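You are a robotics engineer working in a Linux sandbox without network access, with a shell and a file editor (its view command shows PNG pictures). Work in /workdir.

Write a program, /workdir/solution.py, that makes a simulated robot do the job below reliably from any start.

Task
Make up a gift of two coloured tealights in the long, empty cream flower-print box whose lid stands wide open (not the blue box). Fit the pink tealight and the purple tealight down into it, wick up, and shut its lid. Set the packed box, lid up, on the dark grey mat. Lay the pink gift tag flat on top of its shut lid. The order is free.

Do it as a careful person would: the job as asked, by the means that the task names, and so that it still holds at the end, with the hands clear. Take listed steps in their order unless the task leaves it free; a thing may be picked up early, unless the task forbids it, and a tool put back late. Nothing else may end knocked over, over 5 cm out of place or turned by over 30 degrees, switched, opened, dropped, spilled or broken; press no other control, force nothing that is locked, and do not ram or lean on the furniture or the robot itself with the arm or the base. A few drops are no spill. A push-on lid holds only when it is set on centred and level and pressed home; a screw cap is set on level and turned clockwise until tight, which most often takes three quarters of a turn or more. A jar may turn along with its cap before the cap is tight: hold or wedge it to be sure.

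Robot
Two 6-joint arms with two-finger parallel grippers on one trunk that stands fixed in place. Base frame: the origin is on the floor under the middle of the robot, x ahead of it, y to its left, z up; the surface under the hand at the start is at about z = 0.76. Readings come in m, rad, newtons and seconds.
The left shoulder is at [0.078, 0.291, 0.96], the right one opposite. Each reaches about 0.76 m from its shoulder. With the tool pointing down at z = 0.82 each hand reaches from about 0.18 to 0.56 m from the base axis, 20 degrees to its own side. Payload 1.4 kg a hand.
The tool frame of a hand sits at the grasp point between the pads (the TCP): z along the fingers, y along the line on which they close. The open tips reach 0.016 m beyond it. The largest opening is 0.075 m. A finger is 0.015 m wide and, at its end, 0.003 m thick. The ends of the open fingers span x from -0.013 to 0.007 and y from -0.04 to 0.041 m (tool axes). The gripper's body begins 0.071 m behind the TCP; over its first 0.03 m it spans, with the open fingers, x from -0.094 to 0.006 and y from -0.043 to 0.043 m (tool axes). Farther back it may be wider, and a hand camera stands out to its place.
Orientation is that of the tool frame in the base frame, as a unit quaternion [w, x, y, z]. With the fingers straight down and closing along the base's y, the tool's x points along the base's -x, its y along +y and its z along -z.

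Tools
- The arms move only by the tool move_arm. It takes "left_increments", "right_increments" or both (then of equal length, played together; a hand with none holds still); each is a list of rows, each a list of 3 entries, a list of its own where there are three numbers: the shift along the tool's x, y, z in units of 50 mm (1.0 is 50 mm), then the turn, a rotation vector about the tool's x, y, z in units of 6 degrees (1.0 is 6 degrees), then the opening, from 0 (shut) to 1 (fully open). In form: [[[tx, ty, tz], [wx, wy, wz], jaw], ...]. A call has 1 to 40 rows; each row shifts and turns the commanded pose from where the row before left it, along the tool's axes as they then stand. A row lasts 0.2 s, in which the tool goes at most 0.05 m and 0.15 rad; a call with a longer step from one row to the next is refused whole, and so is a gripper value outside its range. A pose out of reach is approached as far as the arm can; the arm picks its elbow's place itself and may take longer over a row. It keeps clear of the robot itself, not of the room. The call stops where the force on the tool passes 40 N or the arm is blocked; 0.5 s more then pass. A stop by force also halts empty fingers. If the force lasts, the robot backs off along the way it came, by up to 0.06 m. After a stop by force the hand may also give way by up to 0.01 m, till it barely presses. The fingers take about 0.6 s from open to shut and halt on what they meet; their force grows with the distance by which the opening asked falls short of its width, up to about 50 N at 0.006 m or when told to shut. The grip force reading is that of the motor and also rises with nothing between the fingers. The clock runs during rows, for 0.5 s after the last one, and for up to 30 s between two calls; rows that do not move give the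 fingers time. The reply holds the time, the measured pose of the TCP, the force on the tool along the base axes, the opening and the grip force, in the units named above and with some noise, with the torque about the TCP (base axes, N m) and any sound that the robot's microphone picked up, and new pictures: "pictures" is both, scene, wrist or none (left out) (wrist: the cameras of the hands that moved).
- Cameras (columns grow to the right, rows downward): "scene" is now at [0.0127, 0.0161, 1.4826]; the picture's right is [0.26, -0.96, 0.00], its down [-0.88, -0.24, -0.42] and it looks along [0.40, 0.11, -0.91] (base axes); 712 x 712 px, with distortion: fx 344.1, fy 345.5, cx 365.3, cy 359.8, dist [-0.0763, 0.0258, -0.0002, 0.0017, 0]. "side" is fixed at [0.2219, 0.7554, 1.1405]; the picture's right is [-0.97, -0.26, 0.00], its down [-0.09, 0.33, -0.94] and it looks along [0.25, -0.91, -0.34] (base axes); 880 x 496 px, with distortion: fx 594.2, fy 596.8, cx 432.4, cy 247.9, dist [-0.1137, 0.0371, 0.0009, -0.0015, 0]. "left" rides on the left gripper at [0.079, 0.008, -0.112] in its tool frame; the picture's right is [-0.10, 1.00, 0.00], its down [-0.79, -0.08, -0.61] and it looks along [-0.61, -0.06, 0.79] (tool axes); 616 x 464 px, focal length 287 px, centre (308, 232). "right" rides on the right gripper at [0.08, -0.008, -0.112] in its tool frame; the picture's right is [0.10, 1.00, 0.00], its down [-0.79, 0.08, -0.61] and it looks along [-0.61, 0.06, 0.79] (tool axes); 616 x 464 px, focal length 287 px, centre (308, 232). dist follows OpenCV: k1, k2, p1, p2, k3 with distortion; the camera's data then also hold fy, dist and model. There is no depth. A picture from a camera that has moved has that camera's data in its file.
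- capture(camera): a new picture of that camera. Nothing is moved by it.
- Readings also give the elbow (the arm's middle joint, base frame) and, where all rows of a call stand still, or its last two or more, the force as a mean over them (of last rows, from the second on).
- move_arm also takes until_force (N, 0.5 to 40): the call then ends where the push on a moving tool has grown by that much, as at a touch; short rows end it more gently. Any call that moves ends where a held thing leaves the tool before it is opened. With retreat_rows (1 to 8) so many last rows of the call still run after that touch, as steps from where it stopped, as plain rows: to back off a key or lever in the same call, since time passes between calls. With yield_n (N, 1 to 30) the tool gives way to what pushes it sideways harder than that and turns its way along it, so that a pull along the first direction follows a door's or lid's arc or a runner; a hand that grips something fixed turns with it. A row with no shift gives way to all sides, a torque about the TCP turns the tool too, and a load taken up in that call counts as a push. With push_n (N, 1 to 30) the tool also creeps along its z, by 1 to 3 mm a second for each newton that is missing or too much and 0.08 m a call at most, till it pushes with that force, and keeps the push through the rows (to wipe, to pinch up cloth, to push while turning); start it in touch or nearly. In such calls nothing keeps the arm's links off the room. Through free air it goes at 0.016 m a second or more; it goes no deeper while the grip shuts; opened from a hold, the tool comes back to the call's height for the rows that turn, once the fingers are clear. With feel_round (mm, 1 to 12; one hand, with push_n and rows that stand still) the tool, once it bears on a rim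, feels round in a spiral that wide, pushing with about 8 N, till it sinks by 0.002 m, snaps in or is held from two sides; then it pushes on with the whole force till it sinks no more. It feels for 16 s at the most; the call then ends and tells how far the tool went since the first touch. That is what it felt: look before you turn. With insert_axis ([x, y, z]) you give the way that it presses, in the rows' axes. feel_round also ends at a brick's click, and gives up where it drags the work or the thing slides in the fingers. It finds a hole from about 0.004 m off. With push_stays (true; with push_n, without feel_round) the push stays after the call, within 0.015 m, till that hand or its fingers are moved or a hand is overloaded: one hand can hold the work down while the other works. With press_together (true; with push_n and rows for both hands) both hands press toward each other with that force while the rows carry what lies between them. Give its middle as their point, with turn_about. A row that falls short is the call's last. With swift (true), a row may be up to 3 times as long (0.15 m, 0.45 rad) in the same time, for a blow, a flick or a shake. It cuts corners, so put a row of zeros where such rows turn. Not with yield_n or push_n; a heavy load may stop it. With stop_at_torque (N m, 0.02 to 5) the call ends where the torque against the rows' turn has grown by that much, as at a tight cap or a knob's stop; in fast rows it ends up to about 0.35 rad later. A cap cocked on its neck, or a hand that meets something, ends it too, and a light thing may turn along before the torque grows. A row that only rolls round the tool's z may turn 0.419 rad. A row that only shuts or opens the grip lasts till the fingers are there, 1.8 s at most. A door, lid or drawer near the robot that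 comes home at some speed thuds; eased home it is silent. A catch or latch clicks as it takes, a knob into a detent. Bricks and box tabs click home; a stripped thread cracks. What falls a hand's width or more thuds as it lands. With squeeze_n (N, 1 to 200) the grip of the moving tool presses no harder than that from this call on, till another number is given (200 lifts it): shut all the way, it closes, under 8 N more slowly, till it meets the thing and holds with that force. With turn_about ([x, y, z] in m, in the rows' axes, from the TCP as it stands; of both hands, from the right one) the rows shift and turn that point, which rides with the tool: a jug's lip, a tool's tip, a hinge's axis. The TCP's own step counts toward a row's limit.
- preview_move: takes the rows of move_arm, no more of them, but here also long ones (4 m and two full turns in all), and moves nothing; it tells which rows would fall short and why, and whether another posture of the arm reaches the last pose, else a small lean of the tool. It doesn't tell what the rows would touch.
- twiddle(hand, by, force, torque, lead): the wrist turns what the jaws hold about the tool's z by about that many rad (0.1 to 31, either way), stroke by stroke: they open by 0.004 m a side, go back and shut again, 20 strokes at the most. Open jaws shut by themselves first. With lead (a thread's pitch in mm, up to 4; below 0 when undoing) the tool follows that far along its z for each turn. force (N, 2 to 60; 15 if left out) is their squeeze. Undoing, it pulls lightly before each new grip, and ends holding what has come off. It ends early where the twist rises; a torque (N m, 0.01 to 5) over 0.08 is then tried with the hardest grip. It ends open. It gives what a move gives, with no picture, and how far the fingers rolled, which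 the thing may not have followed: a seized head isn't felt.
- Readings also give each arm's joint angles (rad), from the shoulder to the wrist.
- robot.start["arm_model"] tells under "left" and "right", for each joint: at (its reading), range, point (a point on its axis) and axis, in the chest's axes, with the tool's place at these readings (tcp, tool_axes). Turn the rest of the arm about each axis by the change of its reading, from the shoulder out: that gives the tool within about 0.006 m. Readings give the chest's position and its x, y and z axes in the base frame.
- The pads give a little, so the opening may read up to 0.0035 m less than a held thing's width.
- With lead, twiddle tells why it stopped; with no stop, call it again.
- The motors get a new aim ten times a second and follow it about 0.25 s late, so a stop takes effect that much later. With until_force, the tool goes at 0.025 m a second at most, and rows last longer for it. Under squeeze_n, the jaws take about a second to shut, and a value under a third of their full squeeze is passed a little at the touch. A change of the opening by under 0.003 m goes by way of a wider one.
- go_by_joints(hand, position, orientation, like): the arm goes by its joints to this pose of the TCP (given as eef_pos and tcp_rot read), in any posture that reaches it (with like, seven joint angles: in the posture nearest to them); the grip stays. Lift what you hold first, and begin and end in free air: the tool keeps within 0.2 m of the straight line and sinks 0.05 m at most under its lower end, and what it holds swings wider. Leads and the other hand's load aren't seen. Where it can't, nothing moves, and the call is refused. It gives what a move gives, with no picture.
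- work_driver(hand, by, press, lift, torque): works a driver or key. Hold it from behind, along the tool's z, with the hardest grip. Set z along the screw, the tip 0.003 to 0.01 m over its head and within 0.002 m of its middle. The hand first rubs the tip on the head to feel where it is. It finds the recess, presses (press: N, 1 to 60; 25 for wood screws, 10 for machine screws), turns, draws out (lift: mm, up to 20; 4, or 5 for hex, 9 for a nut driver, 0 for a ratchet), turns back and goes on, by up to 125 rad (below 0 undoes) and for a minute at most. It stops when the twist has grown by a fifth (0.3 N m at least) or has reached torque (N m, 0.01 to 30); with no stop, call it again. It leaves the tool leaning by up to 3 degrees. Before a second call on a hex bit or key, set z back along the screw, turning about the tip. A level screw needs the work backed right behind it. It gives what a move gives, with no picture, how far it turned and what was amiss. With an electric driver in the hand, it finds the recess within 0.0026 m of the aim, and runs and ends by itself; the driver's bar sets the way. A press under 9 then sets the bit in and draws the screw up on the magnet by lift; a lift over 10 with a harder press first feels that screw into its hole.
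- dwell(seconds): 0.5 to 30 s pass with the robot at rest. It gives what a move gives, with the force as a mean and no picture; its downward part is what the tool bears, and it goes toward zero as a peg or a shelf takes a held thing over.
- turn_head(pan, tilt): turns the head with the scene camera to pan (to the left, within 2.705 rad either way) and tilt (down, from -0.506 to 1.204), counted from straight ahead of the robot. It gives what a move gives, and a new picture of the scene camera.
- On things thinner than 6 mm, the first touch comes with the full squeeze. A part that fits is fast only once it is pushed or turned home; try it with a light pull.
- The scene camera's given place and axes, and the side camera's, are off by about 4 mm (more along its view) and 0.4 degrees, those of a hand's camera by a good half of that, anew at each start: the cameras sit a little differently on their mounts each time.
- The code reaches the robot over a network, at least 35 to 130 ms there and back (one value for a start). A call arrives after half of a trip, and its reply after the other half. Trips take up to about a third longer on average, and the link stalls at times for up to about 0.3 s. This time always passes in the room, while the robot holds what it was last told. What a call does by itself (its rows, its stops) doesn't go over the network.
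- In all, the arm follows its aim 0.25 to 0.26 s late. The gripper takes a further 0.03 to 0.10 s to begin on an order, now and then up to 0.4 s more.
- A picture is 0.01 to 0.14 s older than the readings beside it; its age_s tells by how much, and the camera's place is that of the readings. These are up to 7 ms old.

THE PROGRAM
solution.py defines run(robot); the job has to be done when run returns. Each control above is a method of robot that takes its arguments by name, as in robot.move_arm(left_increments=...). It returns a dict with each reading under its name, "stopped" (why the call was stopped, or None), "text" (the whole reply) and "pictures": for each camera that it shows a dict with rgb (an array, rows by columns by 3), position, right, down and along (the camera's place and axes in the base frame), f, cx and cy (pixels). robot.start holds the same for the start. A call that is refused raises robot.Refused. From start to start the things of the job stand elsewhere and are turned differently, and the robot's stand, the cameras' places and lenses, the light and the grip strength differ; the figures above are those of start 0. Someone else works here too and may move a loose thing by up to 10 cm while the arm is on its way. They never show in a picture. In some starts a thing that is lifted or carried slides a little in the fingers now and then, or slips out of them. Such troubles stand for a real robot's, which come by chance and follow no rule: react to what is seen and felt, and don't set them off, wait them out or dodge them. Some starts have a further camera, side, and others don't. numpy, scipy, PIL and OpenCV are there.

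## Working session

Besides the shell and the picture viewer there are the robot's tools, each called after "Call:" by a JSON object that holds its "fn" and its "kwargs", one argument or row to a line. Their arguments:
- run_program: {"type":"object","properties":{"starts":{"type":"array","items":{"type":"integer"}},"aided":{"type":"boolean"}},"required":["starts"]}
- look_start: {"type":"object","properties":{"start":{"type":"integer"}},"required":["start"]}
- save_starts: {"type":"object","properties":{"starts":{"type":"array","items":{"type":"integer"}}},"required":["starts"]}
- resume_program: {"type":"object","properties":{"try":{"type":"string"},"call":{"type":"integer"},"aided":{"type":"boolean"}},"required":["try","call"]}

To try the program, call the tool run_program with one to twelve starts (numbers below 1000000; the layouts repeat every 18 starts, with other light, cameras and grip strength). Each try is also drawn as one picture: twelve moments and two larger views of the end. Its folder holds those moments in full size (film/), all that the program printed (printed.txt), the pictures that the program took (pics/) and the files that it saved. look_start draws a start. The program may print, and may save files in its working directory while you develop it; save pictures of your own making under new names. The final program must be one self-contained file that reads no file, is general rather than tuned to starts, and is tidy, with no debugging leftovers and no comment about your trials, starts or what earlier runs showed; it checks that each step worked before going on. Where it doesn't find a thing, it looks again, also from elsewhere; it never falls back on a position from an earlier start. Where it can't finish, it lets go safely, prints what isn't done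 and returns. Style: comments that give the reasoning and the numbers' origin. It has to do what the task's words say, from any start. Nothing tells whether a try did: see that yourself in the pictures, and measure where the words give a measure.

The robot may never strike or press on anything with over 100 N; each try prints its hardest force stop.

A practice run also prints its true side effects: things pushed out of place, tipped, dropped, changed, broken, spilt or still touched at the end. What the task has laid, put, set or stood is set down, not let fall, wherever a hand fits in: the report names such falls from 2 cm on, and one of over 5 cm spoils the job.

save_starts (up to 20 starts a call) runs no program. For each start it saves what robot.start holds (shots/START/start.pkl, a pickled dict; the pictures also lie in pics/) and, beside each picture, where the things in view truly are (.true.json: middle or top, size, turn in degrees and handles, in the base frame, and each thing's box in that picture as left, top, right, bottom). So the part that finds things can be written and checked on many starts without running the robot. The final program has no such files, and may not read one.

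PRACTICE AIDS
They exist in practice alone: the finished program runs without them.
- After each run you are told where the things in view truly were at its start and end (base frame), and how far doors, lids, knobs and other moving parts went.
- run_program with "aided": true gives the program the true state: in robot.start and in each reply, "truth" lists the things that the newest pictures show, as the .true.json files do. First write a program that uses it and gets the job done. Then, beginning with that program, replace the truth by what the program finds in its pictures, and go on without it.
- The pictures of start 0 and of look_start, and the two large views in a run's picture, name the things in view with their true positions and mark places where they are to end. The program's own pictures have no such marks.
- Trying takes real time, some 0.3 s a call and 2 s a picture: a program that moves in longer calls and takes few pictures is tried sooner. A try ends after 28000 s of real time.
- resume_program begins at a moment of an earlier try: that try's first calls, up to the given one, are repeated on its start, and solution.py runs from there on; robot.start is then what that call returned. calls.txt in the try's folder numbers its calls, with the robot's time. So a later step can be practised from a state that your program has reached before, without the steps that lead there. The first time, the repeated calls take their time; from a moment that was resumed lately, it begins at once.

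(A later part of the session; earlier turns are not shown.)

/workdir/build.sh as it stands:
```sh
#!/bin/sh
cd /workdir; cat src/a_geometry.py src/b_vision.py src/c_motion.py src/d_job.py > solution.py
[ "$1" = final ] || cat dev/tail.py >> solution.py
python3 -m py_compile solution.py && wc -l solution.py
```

Call:
{"fn": "run_program", "kwargs": {
  "starts": [415,417,419,422],
  "aided": true
}}

```text
start 415: the program ran to its end; ended at 573 s after 212 calls; force stops 0; side effects: none; picture: runs/062_start415/film.png
truly, at the start (base frame, m): tealight middle [0.505, -0.08, 0.772], turned -81.0 degrees; flowered gift box top [0.508, 0.047, 0.766], turned 79.0 degrees; tealight middle [0.565, 0.287, 0.767], turned 112.0 degrees; flowered gift box lid middle [0.478, 0.053, 0.805], turned to 120.9 degrees (shut 0.0, open 135.0); flowered gift box middle [0.508, 0.047, 0.774], turned 79.0 degrees; piercing mat top [0.303, 0.227, 0.769], turned 165.0 degrees; chipboard tag middle [0.313, -0.185, 0.761], turned -28.0 degrees; piercing mat middle [0.303, 0.227, 0.764], turned 169.0 degrees; bone folder middle [0.579, -0.107, 0.768], turned -148.0 degrees; ball stylus middle [0.609, -0.132, 0.77], turned -164.0 degrees; ribbon middle [0.6, 0.137, 0.771], its own corners [[0.57, 0.152, 0.776], [0.57, 0.152, 0.767], [0.581, 0.107, 0.767], [0.58, 0.107, 0.776]], 13% lying open; peach ribbon spool middle [0.602, 0.137, 0.771], turned -90.0 degrees; grid pad middle [0.62, 0.002, 0.762], turned -90.0 degrees; chipboard tag middle [0.515, 0.4, 0.761], turned -82.0 degrees; paper piercer middle [0.632, 0.034, 0.77], turned -64.0 degrees; tape runner middle [0.685, -0.178, 0.773], turned 6.0 degrees
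truly, at the end (base frame, m): tealight middle [0.271, 0.237, 0.777], turned -39.0 degrees; flowered gift box top [0.302, 0.228, 0.77], turned -14.0 degrees; tealight middle [0.334, 0.219, 0.777], turned -172.0 degrees; flowered gift box lid middle [0.301, 0.226, 0.788], turned to -0.0 degrees (shut 0.0, open 135.0); flowered gift box middle [0.302, 0.228, 0.778], turned -14.0 degrees; piercing mat top [0.303, 0.227, 0.769], turned 165.0 degrees; chipboard tag middle [0.303, 0.228, 0.79], turned -14.0 degrees; piercing mat middle [0.303, 0.227, 0.764], turned 169.0 degrees; powdered tag middle [0.505, -0.625, 0.761], turned -85.0 degrees; chipboard tag middle [0.515, 0.4, 0.761], turned -82.0 degrees
truly, parts that move: flowered gift box lid turns from 0 (shut) to 135 (open) degrees: 120.9 at the start, -0 to 135 on the way, -0 at the end; green gift box lid turns from 0 (shut) to 135 (open) degrees: -0 at the start, -0 to -0 on the way, -0 at the end
Looking afresh: set back on purpose: box
Looking afresh: set back on purpose: pink
Looking afresh: the pink is not where it was
Looking afresh: set back on purpose: purple
Looking afresh: set back on purpose: tag
The gift is made up.

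start 417: the program ran to its end; ended at 537 s after 193 calls; force stops 0; side effects: none; picture: runs/062_start417/film.png
truly, at the start (base frame, m): tealight middle [0.491, -0.064, 0.772], turned -26.0 degrees; flowered gift box top [0.485, 0.055, 0.766], turned 99.0 degrees; tealight middle [0.519, 0.277, 0.767], turned -45.0 degrees; flowered gift box lid middle [0.455, 0.05, 0.805], turned to 120.2 degrees (shut 0.0, open 135.0); flowered gift box middle [0.485, 0.055, 0.774], turned 99.0 degrees; piercing mat top [0.235, 0.105, 0.769], turned 104.0 degrees; chipboard tag middle [0.298, -0.228, 0.761], turned 66.0 degrees; piercing mat middle [0.235, 0.105, 0.764], turned 108.0 degrees; bone folder middle [0.529, -0.107, 0.768], turned -148.0 degrees; ribbon middle [0.55, 0.137, 0.771], its own corners [[0.52, 0.152, 0.776], [0.52, 0.152, 0.767], [0.531, 0.107, 0.767], [0.53, 0.107, 0.776]], 13% lying open; peach ribbon spool middle [0.552, 0.137, 0.771], turned -90.0 degrees; ball stylus middle [0.559, -0.132, 0.77], turned -164.0 degrees; grid pad middle [0.57, 0.002, 0.762], turned -90.0 degrees; paper piercer middle [0.582, 0.034, 0.77], turned -64.0 degrees; tape runner middle [0.635, -0.178, 0.773], turned 6.0 degrees; chipboard tag middle [0.465, 0.4, 0.761], turned -82.0 degrees
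truly, at the end (base frame, m): tealight middle [0.284, 0.089, 0.777], turned 5.0 degrees; flowered gift box top [0.251, 0.105, 0.77], turned -27.0 degrees; tealight middle [0.223, 0.121, 0.777], turned 17.0 degrees; flowered gift box lid middle [0.25, 0.103, 0.788], turned to -0.0 degrees (shut 0.0, open 135.0); flowered gift box middle [0.251, 0.105, 0.778], turned -27.0 degrees; piercing mat top [0.235, 0.105, 0.769], turned 104.0 degrees; chipboard tag middle [0.247, 0.108, 0.79], turned -28.0 degrees; powdered tag middle [0.455, -0.625, 0.761], turned -85.0 degrees; chipboard tag middle [0.465, 0.4, 0.761], turned -82.0 degrees; score board middle [0.5, 0.604, 0.767], turned -90.0 degrees; peach paper sheet middle [0.495, -0.4, 0.76], its own corners [[0.417, -0.298, 0.761], [0.425, -0.508, 0.76], [0.573, -0.502, 0.76], [0.565, -0.293, 0.76]], 100% lying open
truly, parts that move: flowered gift box lid turns from 0 (shut) to 135 (open) degrees: 120.2 at the start, -0 to 130.8 on the way, -0 at the end; green gift box lid turns from 0 (shut) to 135 (open) degrees: -0 at the start, -0 to -0 on the way, -0 at the end
Looking afresh: set back on purpose: box
Looking afresh: set back on purpose: pink
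Looking afresh: set back on purpose: purple
Looking afresh: set back on purpose: tag
The gift is made up.

start 419: the program ran to its end; ended at 513 s after 190 calls; force stops 0; side effects: none; picture: runs/062_start419/film.png
truly, at the start (base frame, m): tealight middle [0.505, -0.063, 0.772], turned -91.0 degrees; flowered gift box top [0.535, 0.055, 0.766], turned 99.0 degrees; tealight middle [0.564, 0.304, 0.767], turned 171.0 degrees; flowered gift box lid middle [0.505, 0.05, 0.805], turned to 120.2 degrees (shut 0.0, open 135.0); flowered gift box middle [0.535, 0.055, 0.774], turned 99.0 degrees; piercing mat top [0.288, 0.065, 0.769], turned 13.0 degrees; chipboard tag middle [0.259, -0.065, 0.761], turned 104.0 degrees; piercing mat middle [0.288, 0.065, 0.764], turned 17.0 degrees; chipboard tag middle [0.515, 0.4, 0.761], turned -82.0 degrees; peach paper sheet middle [0.545, -0.4, 0.76], its own corners [[0.467, -0.298, 0.761], [0.475, -0.508, 0.76], [0.623, -0.502, 0.76], [0.615, -0.292, 0.76]], 100% lying open; ribbon middle [0.6, 0.137, 0.771], its own corners [[0.57, 0.152, 0.776], [0.57, 0.152, 0.767], [0.581, 0.107, 0.767], [0.58, 0.107, 0.776]], 13% lying open; peach ribbon spool middle [0.602, 0.137, 0.771], turned -90.0 degrees; powdered tag middle [0.505, -0.625, 0.761], turned -85.0 degrees; chipboard tag middle [0.59, 0.41, 0.761], turned -96.0 degrees; paper piercer middle [0.632, 0.034, 0.77], turned -64.0 degrees; grid pad middle [0.62, 0.002, 0.762], turned -90.0 degrees
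truly, at the end (base frame, m): tealight middle [0.278, 0.098, 0.777], turned -85.0 degrees; flowered gift box top [0.295, 0.073, 0.77], turned -56.0 degrees; tealight middle [0.316, 0.045, 0.777], turned -156.0 degrees; flowered gift box lid middle [0.293, 0.072, 0.788], turned to -0.0 degrees (shut 0.0, open 135.0); flowered gift box middle [0.295, 0.073, 0.778], turned -56.0 degrees; piercing mat top [0.288, 0.065, 0.769], turned 13.0 degrees; chipboard tag middle [0.298, 0.072, 0.79], turned 125.0 degrees; powdered tag middle [0.505, -0.625, 0.761], turned -85.0 degrees; chipboard tag middle [0.515, 0.4, 0.761], turned -82.0 degrees
truly, parts that move: flowered gift box lid turns from 0 (shut) to 135 (open) degrees: 120.2 at the start, -0 to 135 on the way, -0 at the end
Looking afresh: set back on purpose: box
Looking afresh: set back on purpose: pink
Looking afresh: set back on purpose: purple
Looking afresh: set back on purpose: tag
The gift is made up.

start 422: the program ran to its end; ended at 573 s after 215 calls; force stops 0; side effects: none; picture: runs/062_start422/film.png
truly, at the start (base frame, m): tealight middle [0.449, 0.194, 0.772], turned -36.0 degrees; flowered gift box top [0.375, 0.311, 0.766], turned 144.0 degrees; tealight middle [0.249, 0.53, 0.767], turned 150.0 degrees; flowered gift box lid middle [0.357, 0.287, 0.805], turned to 120.2 degrees (shut 0.0, open 135.0); flowered gift box middle [0.375, 0.311, 0.774], turned 144.0 degrees; piercing mat top [0.201, 0.124, 0.769], turned 57.0 degrees; chipboard tag middle [0.302, -0.046, 0.761], turned -17.0 degrees; piercing mat middle [0.201, 0.124, 0.764], turned 61.0 degrees; ribbon middle [0.363, 0.415, 0.771], its own corners [[0.331, 0.404, 0.776], [0.331, 0.404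, 0.767], [0.37, 0.38, 0.767], [0.37, 0.38, 0.776]], 13% lying open; peach ribbon spool middle [0.364, 0.417, 0.771], turned -45.0 degrees; paper piercer middle [0.458, 0.365, 0.77], turned -19.0 degrees; grid pad middle [0.472, 0.334, 0.762], turned -45.0 degrees; bone folder middle [0.52, 0.228, 0.768], turned -103.0 degrees; bead pot lid middle [0.355, 0.578, 0.784], turned -45.0 degrees; finished gift middle [0.558, 0.357, 0.782], turned -87.0 degrees; ball stylus middle [0.56, 0.231, 0.77], turned -119.0 degrees
truly, at the end (base frame, m): tealight middle [0.225, 0.098, 0.777], turned -173.0 degrees; flowered gift box top [0.217, 0.127, 0.77], turned 105.0 degrees; tealight middle [0.207, 0.165, 0.777], turned -78.0 degrees; flowered gift box lid middle [0.22, 0.128, 0.788], turned to -0.0 degrees (shut 0.0, open 135.0); flowered gift box middle [0.217, 0.127, 0.778], turned 105.0 degrees; piercing mat top [0.201, 0.124, 0.769], turned 57.0 degrees; chipboard tag middle [0.22, 0.113, 0.79], turned -75.0 degrees; chipboard tag middle [0.117, 0.541, 0.761], turned -37.0 degrees; chipboard tag middle [0.163, 0.601, 0.761], turned -51.0 degrees; bead pot lid middle [0.355, 0.578, 0.784], turned -45.0 degrees; bead pot middle [0.357, 0.58, 0.773], turned -45.0 degrees; chipboard tag middle [0.148, 0.757, 0.761], turned -49.0 degrees; score board middle [-0.003, 0.71, 0.767], turned -45.0 degrees; peach ribbon spool middle [0.364, 0.417, 0.771], turned -45.0 degrees; ribbon middle [0.363, 0.415, 0.771], its own corners [[0.331, 0.404, 0.776], [0.331, 0.404, 0.767], [0.37, 0.38, 0.767], [0.37, 0.38, 0.776]], 13% lying open; punch lever middle [0.388, 0.791, 0.834], turned to -0.0 degrees (shut 0.0, open 20.0)
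truly, parts that move: flowered gift box lid turns from 0 (shut) to 135 (open) degrees: 120.2 at the start, -0 to 123.7 on the way, -0 at the end; punch lever turns from 0 (shut) to 20 (open) degrees: -0 at the start, -0 to -0 on the way, -0 at the end
Looking afresh: set back on purpose: pink
Looking afresh: set back on purpose: purple
Looking afresh: set back on purpose: box
Looking afresh: set back on purpose: tag
The gift is made up.
```

```bash
cd /workdir && ./build.sh final && cp solution.py dev/final_v3.py && awk 'length>115{print FILENAME": "FNR": "length}' solution.py; grep -n -i -E "truth|pickle|debug|start [0-9]|trial|TODO|on purpose" solution.py; tail -5 solution.py; md5sum solution.py
```

```text
1748 solution.py
        try:
            step()
        except (Setback, robot.Refused) as setback:
            print("While letting go:", setback)
    print("Not done:", "; ".join(words for words, _ in job.to_do()))
d35282c751e6555f0aa1787a2b415b1e  solution.py
```

Call:
{"fn": "run_program", "kwargs": {
  "starts": [1024,1025,1026,1027,1028,1029,1030,1031,1032,1033,1034,1035]
}}

```text
start 1024: the program ran to its end; ended at 367 s after 128 calls; force stops 0; side effects: none; picture: runs/063_start1024/film.png
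truly, at the start (base frame, m): tealight middle [0.483, -0.127, 0.772], turned -174.0 degrees; flowered gift box top [0.46, 0.0, 0.766], turned 98.0 degrees; tealight middle [0.41, 0.292, 0.767], turned -87.0 degrees; flowered gift box lid middle [0.43, -0.004, 0.805], turned to 120.9 degrees (shut 0.0, open 135.0); flowered gift box middle [0.46, 0.0, 0.774], turned 98.0 degrees; piercing mat top [0.245, 0.147, 0.769], turned 178.0 degrees; chipboard tag middle [0.238, -0.247, 0.761], turned -113.0 degrees; piercing mat middle [0.245, 0.147, 0.764], turned -178.0 degrees; peach paper sheet middle [0.495, -0.45, 0.76], its own corners [[0.417, -0.348, 0.761], [0.425, -0.558, 0.76], [0.573, -0.552, 0.76], [0.565, -0.343, 0.76]], 100% lying open; ribbon middle [0.55, 0.087, 0.771], its own corners [[0.52, 0.102, 0.776], [0.52, 0.102, 0.767], [0.531, 0.057, 0.767], [0.53, 0.057, 0.776]], 13% lying open; peach ribbon spool middle [0.552, 0.087, 0.771], turned -90.0 degrees; chipboard tag middle [0.465, 0.35, 0.761], turned -82.0 degrees; powdered tag middle [0.455, -0.675, 0.761], turned -85.0 degrees; paper piercer middle [0.582, -0.016, 0.77], turned -64.0 degrees; grid pad middle [0.57, -0.048, 0.762], turned -90.0 degrees; chipboard tag middle [0.54, 0.36, 0.761], turned -96.0 degrees
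truly, at the end (base frame, m): tealight middle [0.285, 0.129, 0.777], turned -145.0 degrees; flowered gift box top [0.251, 0.146, 0.77], turned -28.0 degrees; tealight middle [0.225, 0.161, 0.777], turned 20.0 degrees; flowered gift box lid middle [0.25, 0.144, 0.788], turned to -0.0 degrees (shut 0.0, open 135.0); flowered gift box middle [0.251, 0.146, 0.778], turned -28.0 degrees; piercing mat top [0.245, 0.147, 0.769], turned 178.0 degrees; chipboard tag middle [0.252, 0.146, 0.79], turned 152.0 degrees; powdered tag middle [0.455, -0.675, 0.761], turned -85.0 degrees; score board middle [0.5, 0.554, 0.767], turned -90.0 degrees; peach paper sheet middle [0.495, -0.45, 0.76], its own corners [[0.417, -0.348, 0.761], [0.425, -0.558, 0.76], [0.573, -0.552, 0.76], [0.565, -0.343, 0.76]], 100% lying open; chipboard tag middle [0.465, 0.35, 0.761], turned -82.0 degrees
truly, parts that move: flowered gift box lid turns from 0 (shut) to 135 (open) degrees: 120.9 at the start, -0 to 135 on the way, -0 at the end; green gift box lid turns from 0 (shut) to 135 (open) degrees: -0 at the start, -0 to -0 on the way, -0 at the end
Looking afresh: the tag is not between the fingers
The gift is made up.

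start 1025: the program ran to its end; ended at 1135 s after 301 calls; force stops 0; side effects: none; picture: runs/063_start1025/film.png
truly, at the start (base frame, m): tealight middle [0.497, -0.159, 0.772], turned -180.0 degrees; flowered gift box top [0.535, -0.045, 0.766], turned 99.0 degrees; tealight middle [0.582, 0.187, 0.767], turned -4.0 degrees; flowered gift box lid middle [0.505, -0.05, 0.805], turned to 120.2 degrees (shut 0.0, open 135.0); flowered gift box middle [0.535, -0.045, 0.774], turned 99.0 degrees; piercing mat top [0.327, -0.085, 0.769], turned -18.0 degrees; chipboard tag middle [0.356, -0.209, 0.761], turned 38.0 degrees; piercing mat middle [0.327, -0.085, 0.764], turned -14.0 degrees; chipboard tag middle [0.515, 0.3, 0.761], turned -82.0 degrees; ribbon middle [0.6, 0.037, 0.771], its own corners [[0.57, 0.052, 0.776], [0.57, 0.052, 0.767], [0.581, 0.007, 0.767], [0.58, 0.007, 0.776]], 13% lying open; peach ribbon spool middle [0.602, 0.037, 0.771], turned -90.0 degrees; chipboard tag middle [0.59, 0.31, 0.761], turned -96.0 degrees; peach paper sheet middle [0.545, -0.5, 0.76], its own corners [[0.467, -0.398, 0.761], [0.475, -0.608, 0.76], [0.622, -0.602, 0.76], [0.615, -0.393, 0.76]], 100% lying open; powdered tag middle [0.505, -0.725, 0.761], turned -85.0 degrees; paper piercer middle [0.632, -0.066, 0.77], turned -64.0 degrees; grid pad middle [0.62, -0.098, 0.762], turned -90.0 degrees
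truly, at the end (base frame, m): tealight middle [0.337, -0.053, 0.777], turned 100.0 degrees; flowered gift box top [0.309, -0.086, 0.77], turned -129.0 degrees; tealight middle [0.285, -0.117, 0.784], turned -51.0 degrees; flowered gift box lid middle [0.315, -0.091, 0.807], turned to 56.4 degrees (shut 0.0, open 135.0); flowered gift box middle [0.309, -0.086, 0.778], turned -129.0 degrees; piercing mat top [0.326, -0.085, 0.769], turned -18.0 degrees; chipboard tag middle [0.356, -0.209, 0.761], turned 38.0 degrees; score board middle [0.55, 0.504, 0.767], turned -90.0 degrees; powdered tag middle [0.505, -0.725, 0.761], turned -85.0 degrees; peach paper sheet middle [0.545, -0.5, 0.76], its own corners [[0.467, -0.398, 0.761], [0.475, -0.608, 0.76], [0.622, -0.602, 0.76], [0.615, -0.393, 0.76]], 100% lying open
truly, parts that move: flowered gift box lid turns from 0 (shut) to 135 (open) degrees: 120.2 at the start, 55.3 to 135 on the way, 56.4 at the end; punch lever turns from 0 (shut) to 20 (open) degrees: -0 at the start, -0 to -0 on the way, -0 at the end; press crank turns from 0 (shut) to 360 (open) degrees: -0 at the start, -0 to -0 on the way, -0 at the end
Looking afresh: the purple is not where it was
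Looking afresh: no hand can bring the purple to its place
Looking afresh: the box is not where it was
Looking afresh: the purple cannot be put down as it is held
Looking afresh: the left arm stopped: it fell short
Looking afresh: the right arm stopped: it fell short
Looking afresh: the box is not where it was
Looking afresh: the box is not where it was
Looking afresh: not found: box
Looking afresh: the mat is not where it was
Looking afresh: the box is not where it was
Not done: bringing the open box within reach; shutting the lid; laying the tag on the lid

start 1026: the program ran to its end; ended at 332 s after 118 calls; force stops 0; side effects: none; picture: runs/063_start1026/film.png
truly, at the start (base frame, m): tealight middle [0.5, -0.063, 0.772], turned -110.0 degrees; flowered gift box top [0.485, 0.055, 0.766], turned 99.0 degrees; tealight middle [0.516, 0.274, 0.767], turned -159.0 degrees; flowered gift box lid middle [0.455, 0.05, 0.805], turned to 120.2 degrees (shut 0.0, open 135.0); flowered gift box middle [0.485, 0.055, 0.774], turned 99.0 degrees; piercing mat top [0.312, 0.18, 0.769], turned 148.0 degrees; chipboard tag middle [0.333, -0.18, 0.761], turned 6.0 degrees; piercing mat middle [0.312, 0.18, 0.764], turned 152.0 degrees; ribbon middle [0.55, 0.137, 0.771], its own corners [[0.52, 0.152, 0.776], [0.52, 0.152, 0.767], [0.531, 0.107, 0.767], [0.53, 0.107, 0.776]], 13% lying open; peach ribbon spool middle [0.552, 0.137, 0.771], turned -90.0 degrees; peach paper sheet middle [0.495, -0.4, 0.76], its own corners [[0.417, -0.298, 0.761], [0.425, -0.508, 0.76], [0.573, -0.502, 0.76], [0.565, -0.293, 0.76]], 100% lying open; chipboard tag middle [0.465, 0.4, 0.761], turned -82.0 degrees; powdered tag middle [0.455, -0.625, 0.761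], turned -85.0 degrees; chipboard tag middle [0.54, 0.41, 0.761], turned -96.0 degrees; paper piercer middle [0.582, 0.034, 0.77], turned -64.0 degrees; grid pad middle [0.57, 0.002, 0.762], turned -90.0 degrees
truly, at the end (base frame, m): tealight middle [0.341, 0.183, 0.777], turned -49.0 degrees; flowered gift box top [0.312, 0.183, 0.77], turned 1.0 degrees; tealight middle [0.272, 0.183, 0.777], turned -54.0 degrees; flowered gift box lid middle [0.312, 0.18, 0.788], turned to -0.0 degrees (shut 0.0, open 135.0); flowered gift box middle [0.312, 0.183, 0.778], turned 1.0 degrees; piercing mat top [0.312, 0.18, 0.769], turned 148.0 degrees; chipboard tag middle [0.31, 0.181, 0.79], turned -177.0 degrees; powdered tag middle [0.455, -0.625, 0.761], turned -85.0 degrees; score board middle [0.5, 0.604, 0.767], turned -90.0 degrees; chipboard tag middle [0.465, 0.4, 0.761], turned -82.0 degrees; peach paper sheet middle [0.495, -0.4, 0.76], its own corners [[0.417, -0.298, 0.761], [0.425, -0.508, 0.76], [0.573, -0.502, 0.76], [0.565, -0.293, 0.76]], 100% lying open
truly, parts that move: flowered gift box lid turns from 0 (shut) to 135 (open) degrees: 120.2 at the start, -0 to 131.5 on the way, -0 at the end; green gift box lid turns from 0 (shut) to 135 (open) degrees: -0 at the start, -0 to -0 on the way, -0 at the end
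The gift is made up.

start 1027: the program ran to its end; ended at 346 s after 140 calls; force stops 0; side effects: none; picture: runs/063_start1027/film.png
truly, at the start (base frame, m): tealight middle [0.505, -0.08, 0.772], turned -81.0 degrees; flowered gift box top [0.508, 0.047, 0.766], turned 79.0 degrees; tealight middle [0.565, 0.287, 0.767], turned 112.0 degrees; flowered gift box lid middle [0.478, 0.053, 0.805], turned to 120.9 degrees (shut 0.0, open 135.0); flowered gift box middle [0.508, 0.047, 0.774], turned 79.0 degrees; piercing mat top [0.303, 0.227, 0.769], turned 166.0 degrees; chipboard tag middle [0.313, -0.185, 0.761], turned -28.0 degrees; piercing mat middle [0.303, 0.227, 0.764], turned 170.0 degrees; peach paper sheet middle [0.545, -0.4, 0.76], its own corners [[0.467, -0.298, 0.761], [0.475, -0.508, 0.76], [0.623, -0.502, 0.76], [0.615, -0.292, 0.76]], 100% lying open; powdered tag middle [0.505, -0.625, 0.761], turned -85.0 degrees; ribbon middle [0.6, 0.137, 0.771], its own corners [[0.57, 0.152, 0.776], [0.57, 0.152, 0.767], [0.581, 0.107, 0.767], [0.58, 0.107, 0.776]], 13% lying open; peach ribbon spool middle [0.602, 0.137, 0.771], turned -90.0 degrees; chipboard tag middle [0.515, 0.4, 0.761], turned -82.0 degrees; grid pad middle [0.62, 0.002, 0.762], turned -90.0 degrees; paper piercer middle [0.632, 0.034, 0.77], turned -64.0 degrees; bone folder middle [0.579, -0.106, 0.768], turned -148.0 degrees
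truly, at the end (base frame, m): tealight middle [0.334, 0.22, 0.777], turned 10.0 degrees; flowered gift box top [0.303, 0.227, 0.77], turned -15.0 degrees; tealight middle [0.267, 0.237, 0.777], turned -173.0 degrees; flowered gift box lid middle [0.303, 0.225, 0.788], turned to -0.0 degrees (shut 0.0, open 135.0); flowered gift box middle [0.303, 0.227, 0.778], turned -15.0 degrees; piercing mat top [0.303, 0.227, 0.769], turned 165.0 degrees; chipboard tag middle [0.3, 0.228, 0.79], turned -15.0 degrees; powdered tag middle [0.505, -0.625, 0.761], turned -85.0 degrees; piercing mat middle [0.303, 0.227, 0.764], turned 169.0 degrees
truly, parts that move: flowered gift box lid turns from 0 (shut) to 135 (open) degrees: 120.9 at the start, -0 to 125.9 on the way, -0 at the end
The gift is made up.

start 1028: the program ran to its end; ended at 306 s after 112 calls; force stops 0; side effects: none; picture: runs/063_start1028/film.png
truly, at the start (base frame, m): tealight middle [0.531, -0.074, 0.772], turned 103.0 degrees; flowered gift box top [0.535, 0.055, 0.766], turned 99.0 degrees; tealight middle [0.477, 0.305, 0.767], turned 62.0 degrees; flowered gift box lid middle [0.505, 0.05, 0.805], turned to 120.2 degrees (shut 0.0, open 135.0); flowered gift box middle [0.535, 0.055, 0.774], turned 99.0 degrees; piercing mat top [0.269, 0.147, 0.769], turned 17.0 degrees; chipboard tag middle [0.258, -0.053, 0.761], turned -119.0 degrees; piercing mat middle [0.269, 0.147, 0.764], turned 21.0 degrees; chipboard tag middle [0.515, 0.4, 0.761], turned -82.0 degrees; ribbon middle [0.6, 0.137, 0.771], its own corners [[0.57, 0.152, 0.776], [0.57, 0.152, 0.767], [0.581, 0.107, 0.767], [0.58, 0.107, 0.776]], 13% lying open; peach ribbon spool middle [0.602,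 0.137, 0.771], turned -90.0 degrees; peach paper sheet middle [0.545, -0.4, 0.76], its own corners [[0.467, -0.298, 0.761], [0.475, -0.508, 0.76], [0.623, -0.502, 0.76], [0.615, -0.292, 0.76]], 100% lying open; powdered tag middle [0.505, -0.625, 0.761], turned -85.0 degrees; chipboard tag middle [0.59, 0.41, 0.761], turned -96.0 degrees; paper piercer middle [0.632, 0.034, 0.77], turned -64.0 degrees; grid pad middle [0.62, 0.002, 0.762], turned -90.0 degrees
truly, at the end (base frame, m): tealight middle [0.296, 0.128, 0.777], turned 113.0 degrees; flowered gift box top [0.274, 0.157, 0.77], turned -53.0 degrees; tealight middle [0.257, 0.181, 0.777], turned 98.0 degrees; flowered gift box lid middle [0.272, 0.155, 0.788], turned to -0.0 degrees (shut 0.0, open 135.0); flowered gift box middle [0.274, 0.157, 0.778], turned -53.0 degrees; piercing mat top [0.269, 0.147, 0.769], turned 17.0 degrees; chipboard tag middle [0.27, 0.163, 0.79], turned -52.0 degrees; powdered tag middle [0.505, -0.625, 0.761], turned -85.0 degrees
truly, parts that move: flowered gift box lid turns from 0 (shut) to 135 (open) degrees: 120.2 at the start, -0 to 135 on the way, -0 at the end; green gift box lid turns from 0 (shut) to 135 (open) degrees: -0 at the start, -0 to -0 on the way, -0 at the end
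The gift is made up.

start 1029: the program ran to its end; ended at 322 s after 123 calls; force stops 0; side effects: none; picture: runs/063_start1029/film.png
truly, at the start (base frame, m): tealight middle [0.491, -0.064, 0.772], turned -26.0 degrees; flowered gift box top [0.485, 0.055, 0.766], turned 99.0 degrees; tealight middle [0.519, 0.277, 0.767], turned -45.0 degrees; flowered gift box lid middle [0.455, 0.05, 0.805], turned to 120.2 degrees (shut 0.0, open 135.0); flowered gift box middle [0.485, 0.055, 0.774], turned 99.0 degrees; piercing mat top [0.235, 0.105, 0.769], turned 104.0 degrees; chipboard tag middle [0.298, -0.228, 0.761], turned 66.0 degrees; piercing mat middle [0.235, 0.105, 0.764], turned 108.0 degrees; ribbon middle [0.55, 0.137, 0.771], its own corners [[0.52, 0.152, 0.776], [0.52, 0.152, 0.767], [0.531, 0.107, 0.767], [0.53, 0.107, 0.776]], 13% lying open; peach ribbon spool middle [0.552, 0.137, 0.771], turned -90.0 degrees; peach paper sheet middle [0.495, -0.4, 0.76], its own corners [[0.417, -0.298, 0.761], [0.425, -0.508, 0.76], [0.573, -0.502, 0.76], [0.565, -0.293, 0.76]], 100% lying open; chipboard tag middle [0.465, 0.4, 0.761], turned -82.0 degrees; powdered tag middle [0.455, -0.625, 0.761], turned -85.0 degrees; paper piercer middle [0.582, 0.034, 0.77], turned -64.0 degrees; grid pad middle [0.57, 0.002, 0.762], turned -90.0 degrees; chipboard tag middle [0.54, 0.41, 0.761], turned -96.0 degrees
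truly, at the end (base frame, m): tealight middle [0.226, 0.12, 0.777], turned 2.0 degrees; flowered gift box top [0.255, 0.102, 0.77], turned -31.0 degrees; tealight middle [0.283, 0.085, 0.777], turned 14.0 degrees; flowered gift box lid middle [0.254, 0.1, 0.788], turned to -0.0 degrees (shut 0.0, open 135.0); flowered gift box middle [0.255, 0.102, 0.778], turned -31.0 degrees; piercing mat top [0.235, 0.105, 0.769], turned 104.0 degrees; chipboard tag middle [0.252, 0.103, 0.79], turned -31.0 degrees; powdered tag middle [0.455, -0.625, 0.761], turned -85.0 degrees; chipboard tag middle [0.465, 0.4, 0.761], turned -82.0 degrees; score board middle [0.5, 0.604, 0.767], turned -90.0 degrees; peach paper sheet middle [0.495, -0.4, 0.76], its own corners [[0.417, -0.298, 0.761], [0.425, -0.508, 0.76], [0.573, -0.502, 0.76], [0.565, -0.293, 0.76]], 100% lying open
truly, parts that move: flowered gift box lid turns from 0 (shut) to 135 (open) degrees: 120.2 at the start, -0 to 135 on the way, -0 at the end; green gift box lid turns from 0 (shut) to 135 (open) degrees: -0 at the start, -0 to -0 on the way, -0 at the end
The gift is made up.

start 1030: the program ran to its end; ended at 532 s after 217 calls; force stops 0; side effects: none; picture: runs/063_start1030/film.png
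truly, at the start (base frame, m): tealight middle [0.469, -0.071, 0.772], turned -54.0 degrees; flowered gift box top [0.485, 0.055, 0.766], turned 99.0 degrees; tealight middle [0.549, 0.249, 0.767], turned -168.0 degrees; flowered gift box lid middle [0.455, 0.05, 0.805], turned to 120.2 degrees (shut 0.0, open 135.0); flowered gift box middle [0.485, 0.055, 0.774], turned 99.0 degrees; piercing mat top [0.31, 0.044, 0.769], turned 76.0 degrees; chipboard tag middle [0.246, -0.11, 0.761], turned 150.0 degrees; piercing mat middle [0.31, 0.044, 0.764], turned 80.0 degrees; bone folder middle [0.529, -0.107, 0.768], turned -148.0 degrees; chipboard tag middle [0.465, 0.4, 0.761], turned -82.0 degrees; ribbon middle [0.55, 0.137, 0.771], its own corners [[0.52, 0.152, 0.776], [0.52, 0.152, 0.767], [0.531, 0.107, 0.767], [0.53, 0.107, 0.776]], 13% lying open; peach ribbon spool middle [0.552, 0.137, 0.771], turned -90.0 degrees; ball stylus middle [0.559, -0.132, 0.77], turned -164.0 degrees; chipboard tag middle [0.54, 0.41, 0.761], turned -96.0 degrees; grid pad middle [0.57, 0.002, 0.762], turned -90.0 degrees; bead pot lid middle [0.66, 0.257, 0.784], turned -90.0 degrees
truly, at the end (base frame, m): tealight middle [0.284, 0.06, 0.777], turned -42.0 degrees; flowered gift box top [0.31, 0.044, 0.77], turned -30.0 degrees; tealight middle [0.339, 0.028, 0.777], turned -109.0 degrees; flowered gift box lid middle [0.308, 0.042, 0.788], turned to -0.0 degrees (shut 0.0, open 135.0); flowered gift box middle [0.31, 0.044, 0.778], turned -30.0 degrees; piercing mat top [0.31, 0.044, 0.769], turned 77.0 degrees; chipboard tag middle [0.311, 0.044, 0.79], turned 150.0 degrees; powdered tag middle [0.455, -0.625, 0.761], turned -85.0 degrees; chipboard tag middle [0.465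, 0.4, 0.761], turned -82.0 degrees; score board middle [0.5, 0.604, 0.767], turned -90.0 degrees; peach paper sheet middle [0.495, -0.4, 0.76], its own corners [[0.417, -0.298, 0.761], [0.425, -0.508, 0.76], [0.573, -0.502, 0.76], [0.565, -0.293, 0.76]], 100% lying open
truly, parts that move: flowered gift box lid turns from 0 (shut) to 135 (open) degrees: 120.2 at the start, -0 to 135 on the way, -0 at the end
Looking afresh: the right arm stopped: stopped in row 18 (right hand): the held thing left the tool; the commanded pose is now the measured one
Looking afresh: the left arm stopped: it fell short
The gift is made up.

start 1031: the program ran to its end; ended at 378 s after 137 calls; force stops 0; side effects: none; picture: runs/063_start1031/film.png
truly, at the start (base frame, m): tealight middle [0.505, -0.063, 0.772], turned -91.0 degrees; flowered gift box top [0.535, 0.055, 0.766], turned 99.0 degrees; tealight middle [0.564, 0.304, 0.767], turned 171.0 degrees; flowered gift box lid middle [0.505, 0.05, 0.805], turned to 120.2 degrees (shut 0.0, open 135.0); flowered gift box middle [0.535, 0.055, 0.774], turned 99.0 degrees; piercing mat top [0.288, 0.065, 0.769], turned 13.0 degrees; chipboard tag middle [0.259, -0.065, 0.761], turned 104.0 degrees; piercing mat middle [0.288, 0.065, 0.764], turned 17.0 degrees; bone folder middle [0.579, -0.107, 0.768], turned -148.0 degrees; ball stylus middle [0.609, -0.132, 0.77], turned -164.0 degrees; ribbon middle [0.6, 0.137, 0.771], its own corners [[0.57, 0.152, 0.776], [0.57, 0.152, 0.767], [0.581, 0.107, 0.767], [0.58, 0.107, 0.776]], 13% lying open; peach ribbon spool middle [0.602, 0.137, 0.771], turned -90.0 degrees; grid pad middle [0.62, 0.002, 0.762], turned -90.0 degrees; chipboard tag middle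 [0.515, 0.4, 0.761], turned -82.0 degrees; paper piercer middle [0.632, 0.034, 0.77], turned -64.0 degrees; tape runner middle [0.685, -0.178, 0.773], turned 6.0 degrees
truly, at the end (base frame, m): tealight middle [0.309, 0.041, 0.777], turned -81.0 degrees; flowered gift box top [0.287, 0.064, 0.77], turned -47.0 degrees; tealight middle [0.261, 0.093, 0.777], turned -145.0 degrees; flowered gift box lid middle [0.285, 0.062, 0.788], turned to -0.0 degrees (shut 0.0, open 135.0); flowered gift box middle [0.287, 0.064, 0.778], turned -47.0 degrees; piercing mat top [0.288, 0.065, 0.769], turned 13.0 degrees; chipboard tag middle [0.285, 0.067, 0.79], turned 133.0 degrees; powdered tag middle [0.505, -0.625, 0.761], turned -85.0 degrees
truly, parts that move: flowered gift box lid turns from 0 (shut) to 135 (open) degrees: 120.2 at the start, -0 to 133.1 on the way, -0 at the end; green gift box lid turns from 0 (shut) to 135 (open) degrees: -0 at the start, -0 to -0 on the way, -0 at the end
Looking afresh: the pink is not where it was
Looking afresh: the left arm stopped: stopped in row 16 (left hand): the held thing left the tool; the commanded pose is now the measured one
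The gift is made up.

start 1032: the program ran to its end; ended at 340 s after 126 calls; force stops 0; side effects: none; picture: runs/063_start1032/film.png
truly, at the start (base frame, m): tealight middle [0.536, -0.114, 0.772], turned 169.0 degrees; flowered gift box top [0.535, 0.005, 0.766], turned 99.0 degrees; tealight middle [0.485, 0.218, 0.767], turned 173.0 degrees; flowered gift box lid middle [0.505, 0.0, 0.805], turned to 120.2 degrees (shut 0.0, open 135.0); flowered gift box middle [0.535, 0.005, 0.774], turned 99.0 degrees; piercing mat top [0.29, 0.095, 0.769], turned -166.0 degrees; chipboard tag middle [0.308, -0.238, 0.761], turned 10.0 degrees; piercing mat middle [0.29, 0.095, 0.764], turned -162.0 degrees; chipboard tag middle [0.515, 0.35, 0.761], turned -82.0 degrees; ribbon middle [0.6, 0.087, 0.771], its own corners [[0.57, 0.102, 0.776], [0.57, 0.102, 0.767], [0.581, 0.057, 0.767], [0.58, 0.057, 0.776]], 13% lying open; peach ribbon spool middle [0.602, 0.087, 0.771], turned -90.0 degrees; peach paper sheet middle [0.545, -0.45, 0.76], its own corners [[0.467, -0.348, 0.761], [0.475, -0.558, 0.76], [0.623, -0.552, 0.76], [0.615, -0.343, 0.76]], 100% lying open; chipboard tag middle [0.59, 0.36, 0.761], turned -96.0 degrees; powdered tag middle [0.505, -0.675, 0.761], turned -85.0 degrees; paper piercer middle [0.632, -0.016, 0.77], turned -64.0 degrees; grid pad middle [0.62, -0.048, 0.762], turned -90.0 degrees
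truly, at the end (base frame, m): tealight middle [0.266, 0.117, 0.777], turned -164.0 degrees; flowered gift box top [0.29, 0.093, 0.77], turned -45.0 degrees; tealight middle [0.314, 0.07, 0.777], turned -126.0 degrees; flowered gift box lid middle [0.288, 0.092, 0.788], turned to -0.0 degrees (shut 0.0, open 135.0); flowered gift box middle [0.29, 0.093, 0.778], turned -45.0 degrees; piercing mat top [0.29, 0.095, 0.769], turned -166.0 degrees; chipboard tag middle [0.29, 0.092, 0.79], turned -45.0 degrees; powdered tag middle [0.505, -0.675, 0.761], turned -85.0 degrees; peach paper sheet middle [0.545, -0.45, 0.76], its own corners [[0.467, -0.348, 0.761], [0.475, -0.558, 0.76], [0.623, -0.552, 0.76], [0.615, -0.343, 0.76]], 100% lying open
truly, parts that move: flowered gift box lid turns from 0 (shut) to 135 (open) degrees: 120.2 at the start, -0 to 134.7 on the way, -0 at the end; green gift box lid turns from 0 (shut) to 135 (open) degrees: -0 at the start, -0 to -0 on the way, -0 at the end
Looking afresh: the tag is not where it was
The gift is made up.

start 1033: the program ran to its end; ended at 326 s after 120 calls; force stops 0; side effects: none; picture: runs/063_start1033/film.png
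truly, at the start (base frame, m): tealight middle [0.505, -0.065, 0.772], turned 175.0 degrees; flowered gift box top [0.485, 0.055, 0.766], turned 99.0 degrees; tealight middle [0.5, 0.253, 0.767], turned 160.0 degrees; flowered gift box lid middle [0.455, 0.05, 0.805], turned to 120.2 degrees (shut 0.0, open 135.0); flowered gift box middle [0.485, 0.055, 0.774], turned 99.0 degrees; piercing mat top [0.299, 0.052, 0.769], turned -159.0 degrees; chipboard tag middle [0.249, -0.162, 0.761], turned 99.0 degrees; piercing mat middle [0.299, 0.052, 0.764], turned -155.0 degrees; bone folder middle [0.529, -0.106, 0.768], turned -148.0 degrees; ball stylus middle [0.559, -0.132, 0.77], turned -164.0 degrees; ribbon middle [0.55, 0.137, 0.771], its own corners [[0.52, 0.152, 0.776], [0.52, 0.152, 0.767], [0.531, 0.107, 0.767], [0.53, 0.107, 0.776]], 13% lying open; peach ribbon spool middle [0.552, 0.137, 0.771], turned -90.0 degrees; grid pad middle [0.57, 0.002, 0.762], turned -90.0 degrees; tape runner middle [0.635, -0.178, 0.773], turned 6.0 degrees; paper piercer middle [0.582, 0.034, 0.77], turned -64.0 degrees; peach paper sheet middle [0.495, -0.4, 0.76], its own corners [[0.417, -0.298, 0.761], [0.425, -0.508, 0.76], [0.573, -0.502, 0.76], [0.565, -0.292, 0.76]], 100% lying open
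truly, at the end (base frame, m): tealight middle [0.275, 0.077, 0.777], turned -169.0 degrees; flowered gift box top [0.3, 0.052, 0.77], turned -45.0 degrees; tealight middle [0.323, 0.028, 0.777], turned -142.0 degrees; flowered gift box lid middle [0.298, 0.05, 0.788], turned to -0.0 degrees (shut 0.0, open 135.0); flowered gift box middle [0.3, 0.052, 0.778], turned -45.0 degrees; piercing mat top [0.299, 0.052, 0.769], turned -159.0 degrees; chipboard tag middle [0.301, 0.051, 0.79], turned 135.0 degrees; powdered tag middle [0.455, -0.625, 0.761], turned -85.0 degrees; score board middle [0.5, 0.604, 0.767], turned -90.0 degrees; chipboard tag middle [0.465, 0.4, 0.761], turned -82.0 degrees; peach paper sheet middle [0.495, -0.4, 0.76], its own corners [[0.417, -0.298, 0.761], [0.425, -0.508, 0.76], [0.573, -0.502, 0.76], [0.565, -0.292, 0.76]], 100% lying open
truly, parts that move: flowered gift box lid turns from 0 (shut) to 135 (open) degrees: 120.2 at the start, -0 to 133.2 on the way, -0 at the end
The gift is made up.

start 1034: the program ran to its end; ended at 422 s after 158 calls; force stops 0; side effects: none; picture: runs/063_start1034/film.png
truly, at the start (base frame, m): tealight middle [0.449, 0.194, 0.772], turned -36.0 degrees; flowered gift box top [0.375, 0.311, 0.766], turned 144.0 degrees; tealight middle [0.249, 0.53, 0.767], turned 150.0 degrees; flowered gift box lid middle [0.357, 0.287, 0.805], turned to 120.2 degrees (shut 0.0, open 135.0); flowered gift box middle [0.375, 0.311, 0.774], turned 144.0 degrees; piercing mat top [0.201, 0.124, 0.769], turned 57.0 degrees; chipboard tag middle [0.302, -0.046, 0.761], turned -17.0 degrees; peach ribbon spool middle [0.364, 0.417, 0.771], turned -45.0 degrees; ribbon middle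 [0.363, 0.415, 0.771], its own corners [[0.331, 0.404, 0.776], [0.331, 0.404, 0.767], [0.37, 0.38, 0.767], [0.37, 0.38, 0.776]], 13% lying open; piercing mat middle [0.201, 0.124, 0.764], turned 61.0 degrees; bead pot lid middle [0.355, 0.578, 0.784], turned -45.0 degrees; bead pot middle [0.357, 0.58, 0.773], turned -45.0 degrees; paper piercer middle [0.458, 0.365, 0.77], turned -19.0 degrees; grid pad middle [0.472, 0.334, 0.762], turned -45.0 degrees; finished gift middle [0.558, 0.357, 0.782], turned -87.0 degrees; chipboard tag middle [0.163, 0.601, 0.761], turned -51.0 degrees
truly, at the end (base frame, m): tealight middle [0.227, 0.097, 0.777], turned -107.0 degrees; flowered gift box top [0.218, 0.128, 0.77], turned 106.0 degrees; tealight middle [0.208, 0.163, 0.777], turned -78.0 degrees; flowered gift box lid middle [0.221, 0.128, 0.788], turned to -0.0 degrees (shut 0.0, open 135.0); flowered gift box middle [0.218, 0.128, 0.778], turned 106.0 degrees; piercing mat top [0.201, 0.124, 0.769], turned 57.0 degrees; chipboard tag middle [0.214, 0.14, 0.79], turned -72.0 degrees; bone folder middle [0.52, 0.228, 0.768], turned -103.0 degrees; grid pad middle [0.472, 0.334, 0.762], turned -45.0 degrees; paper piercer middle [0.458, 0.365, 0.77], turned -19.0 degrees; piercing mat middle [0.201, 0.124, 0.764], turned 61.0 degrees; ribbon middle [0.363, 0.415, 0.771], its own corners [[0.331, 0.404, 0.776], [0.331, 0.404, 0.767], [0.37, 0.38, 0.767], [0.37, 0.38, 0.776]], 13% lying open; peach ribbon spool middle [0.364, 0.417, 0.771], turned -45.0 degrees; ball stylus middle [0.56, 0.231, 0.77], turned -119.0 degrees; finished gift middle [0.558, 0.357, 0.782], turned -87.0 degrees; tape runner middle [0.646, 0.252, 0.773], turned 51.0 degrees
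truly, parts that move: flowered gift box lid turns from 0 (shut) to 135 (open) degrees: 120.2 at the start, -0 to 128.8 on the way, -0 at the end; punch lever turns from 0 (shut) to 20 (open) degrees: -0 at the start, -0 to -0 on the way, -0 at the end
Looking afresh: the pink is not where it was
The gift is made up.

start 1035: the program ran to its end; ended at 300 s after 116 calls; force stops 0; side effects: none; picture: runs/063_start1035/film.png
truly, at the start (base frame, m): tealight middle [0.551, -0.133, 0.772], turned -30.0 degrees; flowered gift box top [0.558, -0.012, 0.766], turned 90.0 degrees; tealight middle [0.496, 0.157, 0.767], turned 58.0 degrees; flowered gift box lid middle [0.528, -0.012, 0.805], turned to 120.9 degrees (shut 0.0, open 135.0); flowered gift box middle [0.558, -0.012, 0.774], turned 90.0 degrees; piercing mat top [0.383, -0.039, 0.769], turned -90.0 degrees; chipboard tag middle [0.422, -0.205, 0.761], turned 17.0 degrees; piercing mat middle [0.383, -0.039, 0.764], turned -86.0 degrees; bone folder middle [0.629, -0.157, 0.768], turned -148.0 degrees; ball stylus middle [0.659, -0.182, 0.77], turned -164.0 degrees; peach paper sheet middle [0.595, -0.45, 0.76], its own corners [[0.517, -0.348, 0.761], [0.525, -0.558, 0.76], [0.673, -0.552, 0.76], [0.665, -0.343, 0.76]], 100% lying open; grid pad middle [0.67, -0.048, 0.762], turned -90.0 degrees; tape runner middle [0.735, -0.228, 0.773], turned 6.0 degrees; paper piercer middle [0.682, -0.016, 0.77], turned -64.0 degrees
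truly, at the end (base frame, m): tealight middle [0.412, -0.023, 0.777], turned -121.0 degrees; flowered gift box top [0.384, -0.038, 0.77], turned -151.0 degrees; tealight middle [0.351, -0.056, 0.777], turned 28.0 degrees; flowered gift box lid middle [0.383, -0.035, 0.788], turned to -0.0 degrees (shut 0.0, open 135.0); flowered gift box middle [0.384, -0.038, 0.778], turned -151.0 degrees; piercing mat top [0.383, -0.039, 0.769], turned -90.0 degrees; chipboard tag middle [0.384, -0.036, 0.79], turned 29.0 degrees
truly, parts that move: flowered gift box lid turns from 0 (shut) to 135 (open) degrees: 120.9 at the start, -0 to 127.9 on the way, -0 at the end
The gift is made up.
```

```bash
cd /workdir && md5sum solution.py dev/final_v3.py && ls runs | tail -20 && ls runs/063_start1025 && cat runs/063_start1025/printed.txt | head -50 && wc -l runs/063_start1025/calls.txt
```

```text
d35282c751e6555f0aa1787a2b415b1e  solution.py
d35282c751e6555f0aa1787a2b415b1e  dev/final_v3.py
061_start409
061_start410
061_start411
061_start412
062_start415
062_start417
062_start419
062_start422
063_start1024
063_start1025
063_start1026
063_start1027
063_start1028
063_start1029
063_start1030
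063_start1031
063_start1032
063_start1033
063_start1034
063_start1035
calls.txt
film
film.png
pics
printed.txt
solution.py
Looking afresh: the purple is not where it was
Looking afresh: no hand can bring the purple to its place
Looking afresh: the box is not where it was
Looking afresh: the purple cannot be put down as it is held
Looking afresh: the left arm stopped: it fell short
Looking afresh: the right arm stopped: it fell short
Looking afresh: the box is not where it was
Looking afresh: the box is not where it was
Looking afresh: not found: box
Looking afresh: the mat is not where it was
Looking afresh: the box is not where it was
Not done: bringing the open box within reach; shutting the lid; laying the tag on the lid
301 runs/063_start1025/calls.txt
```

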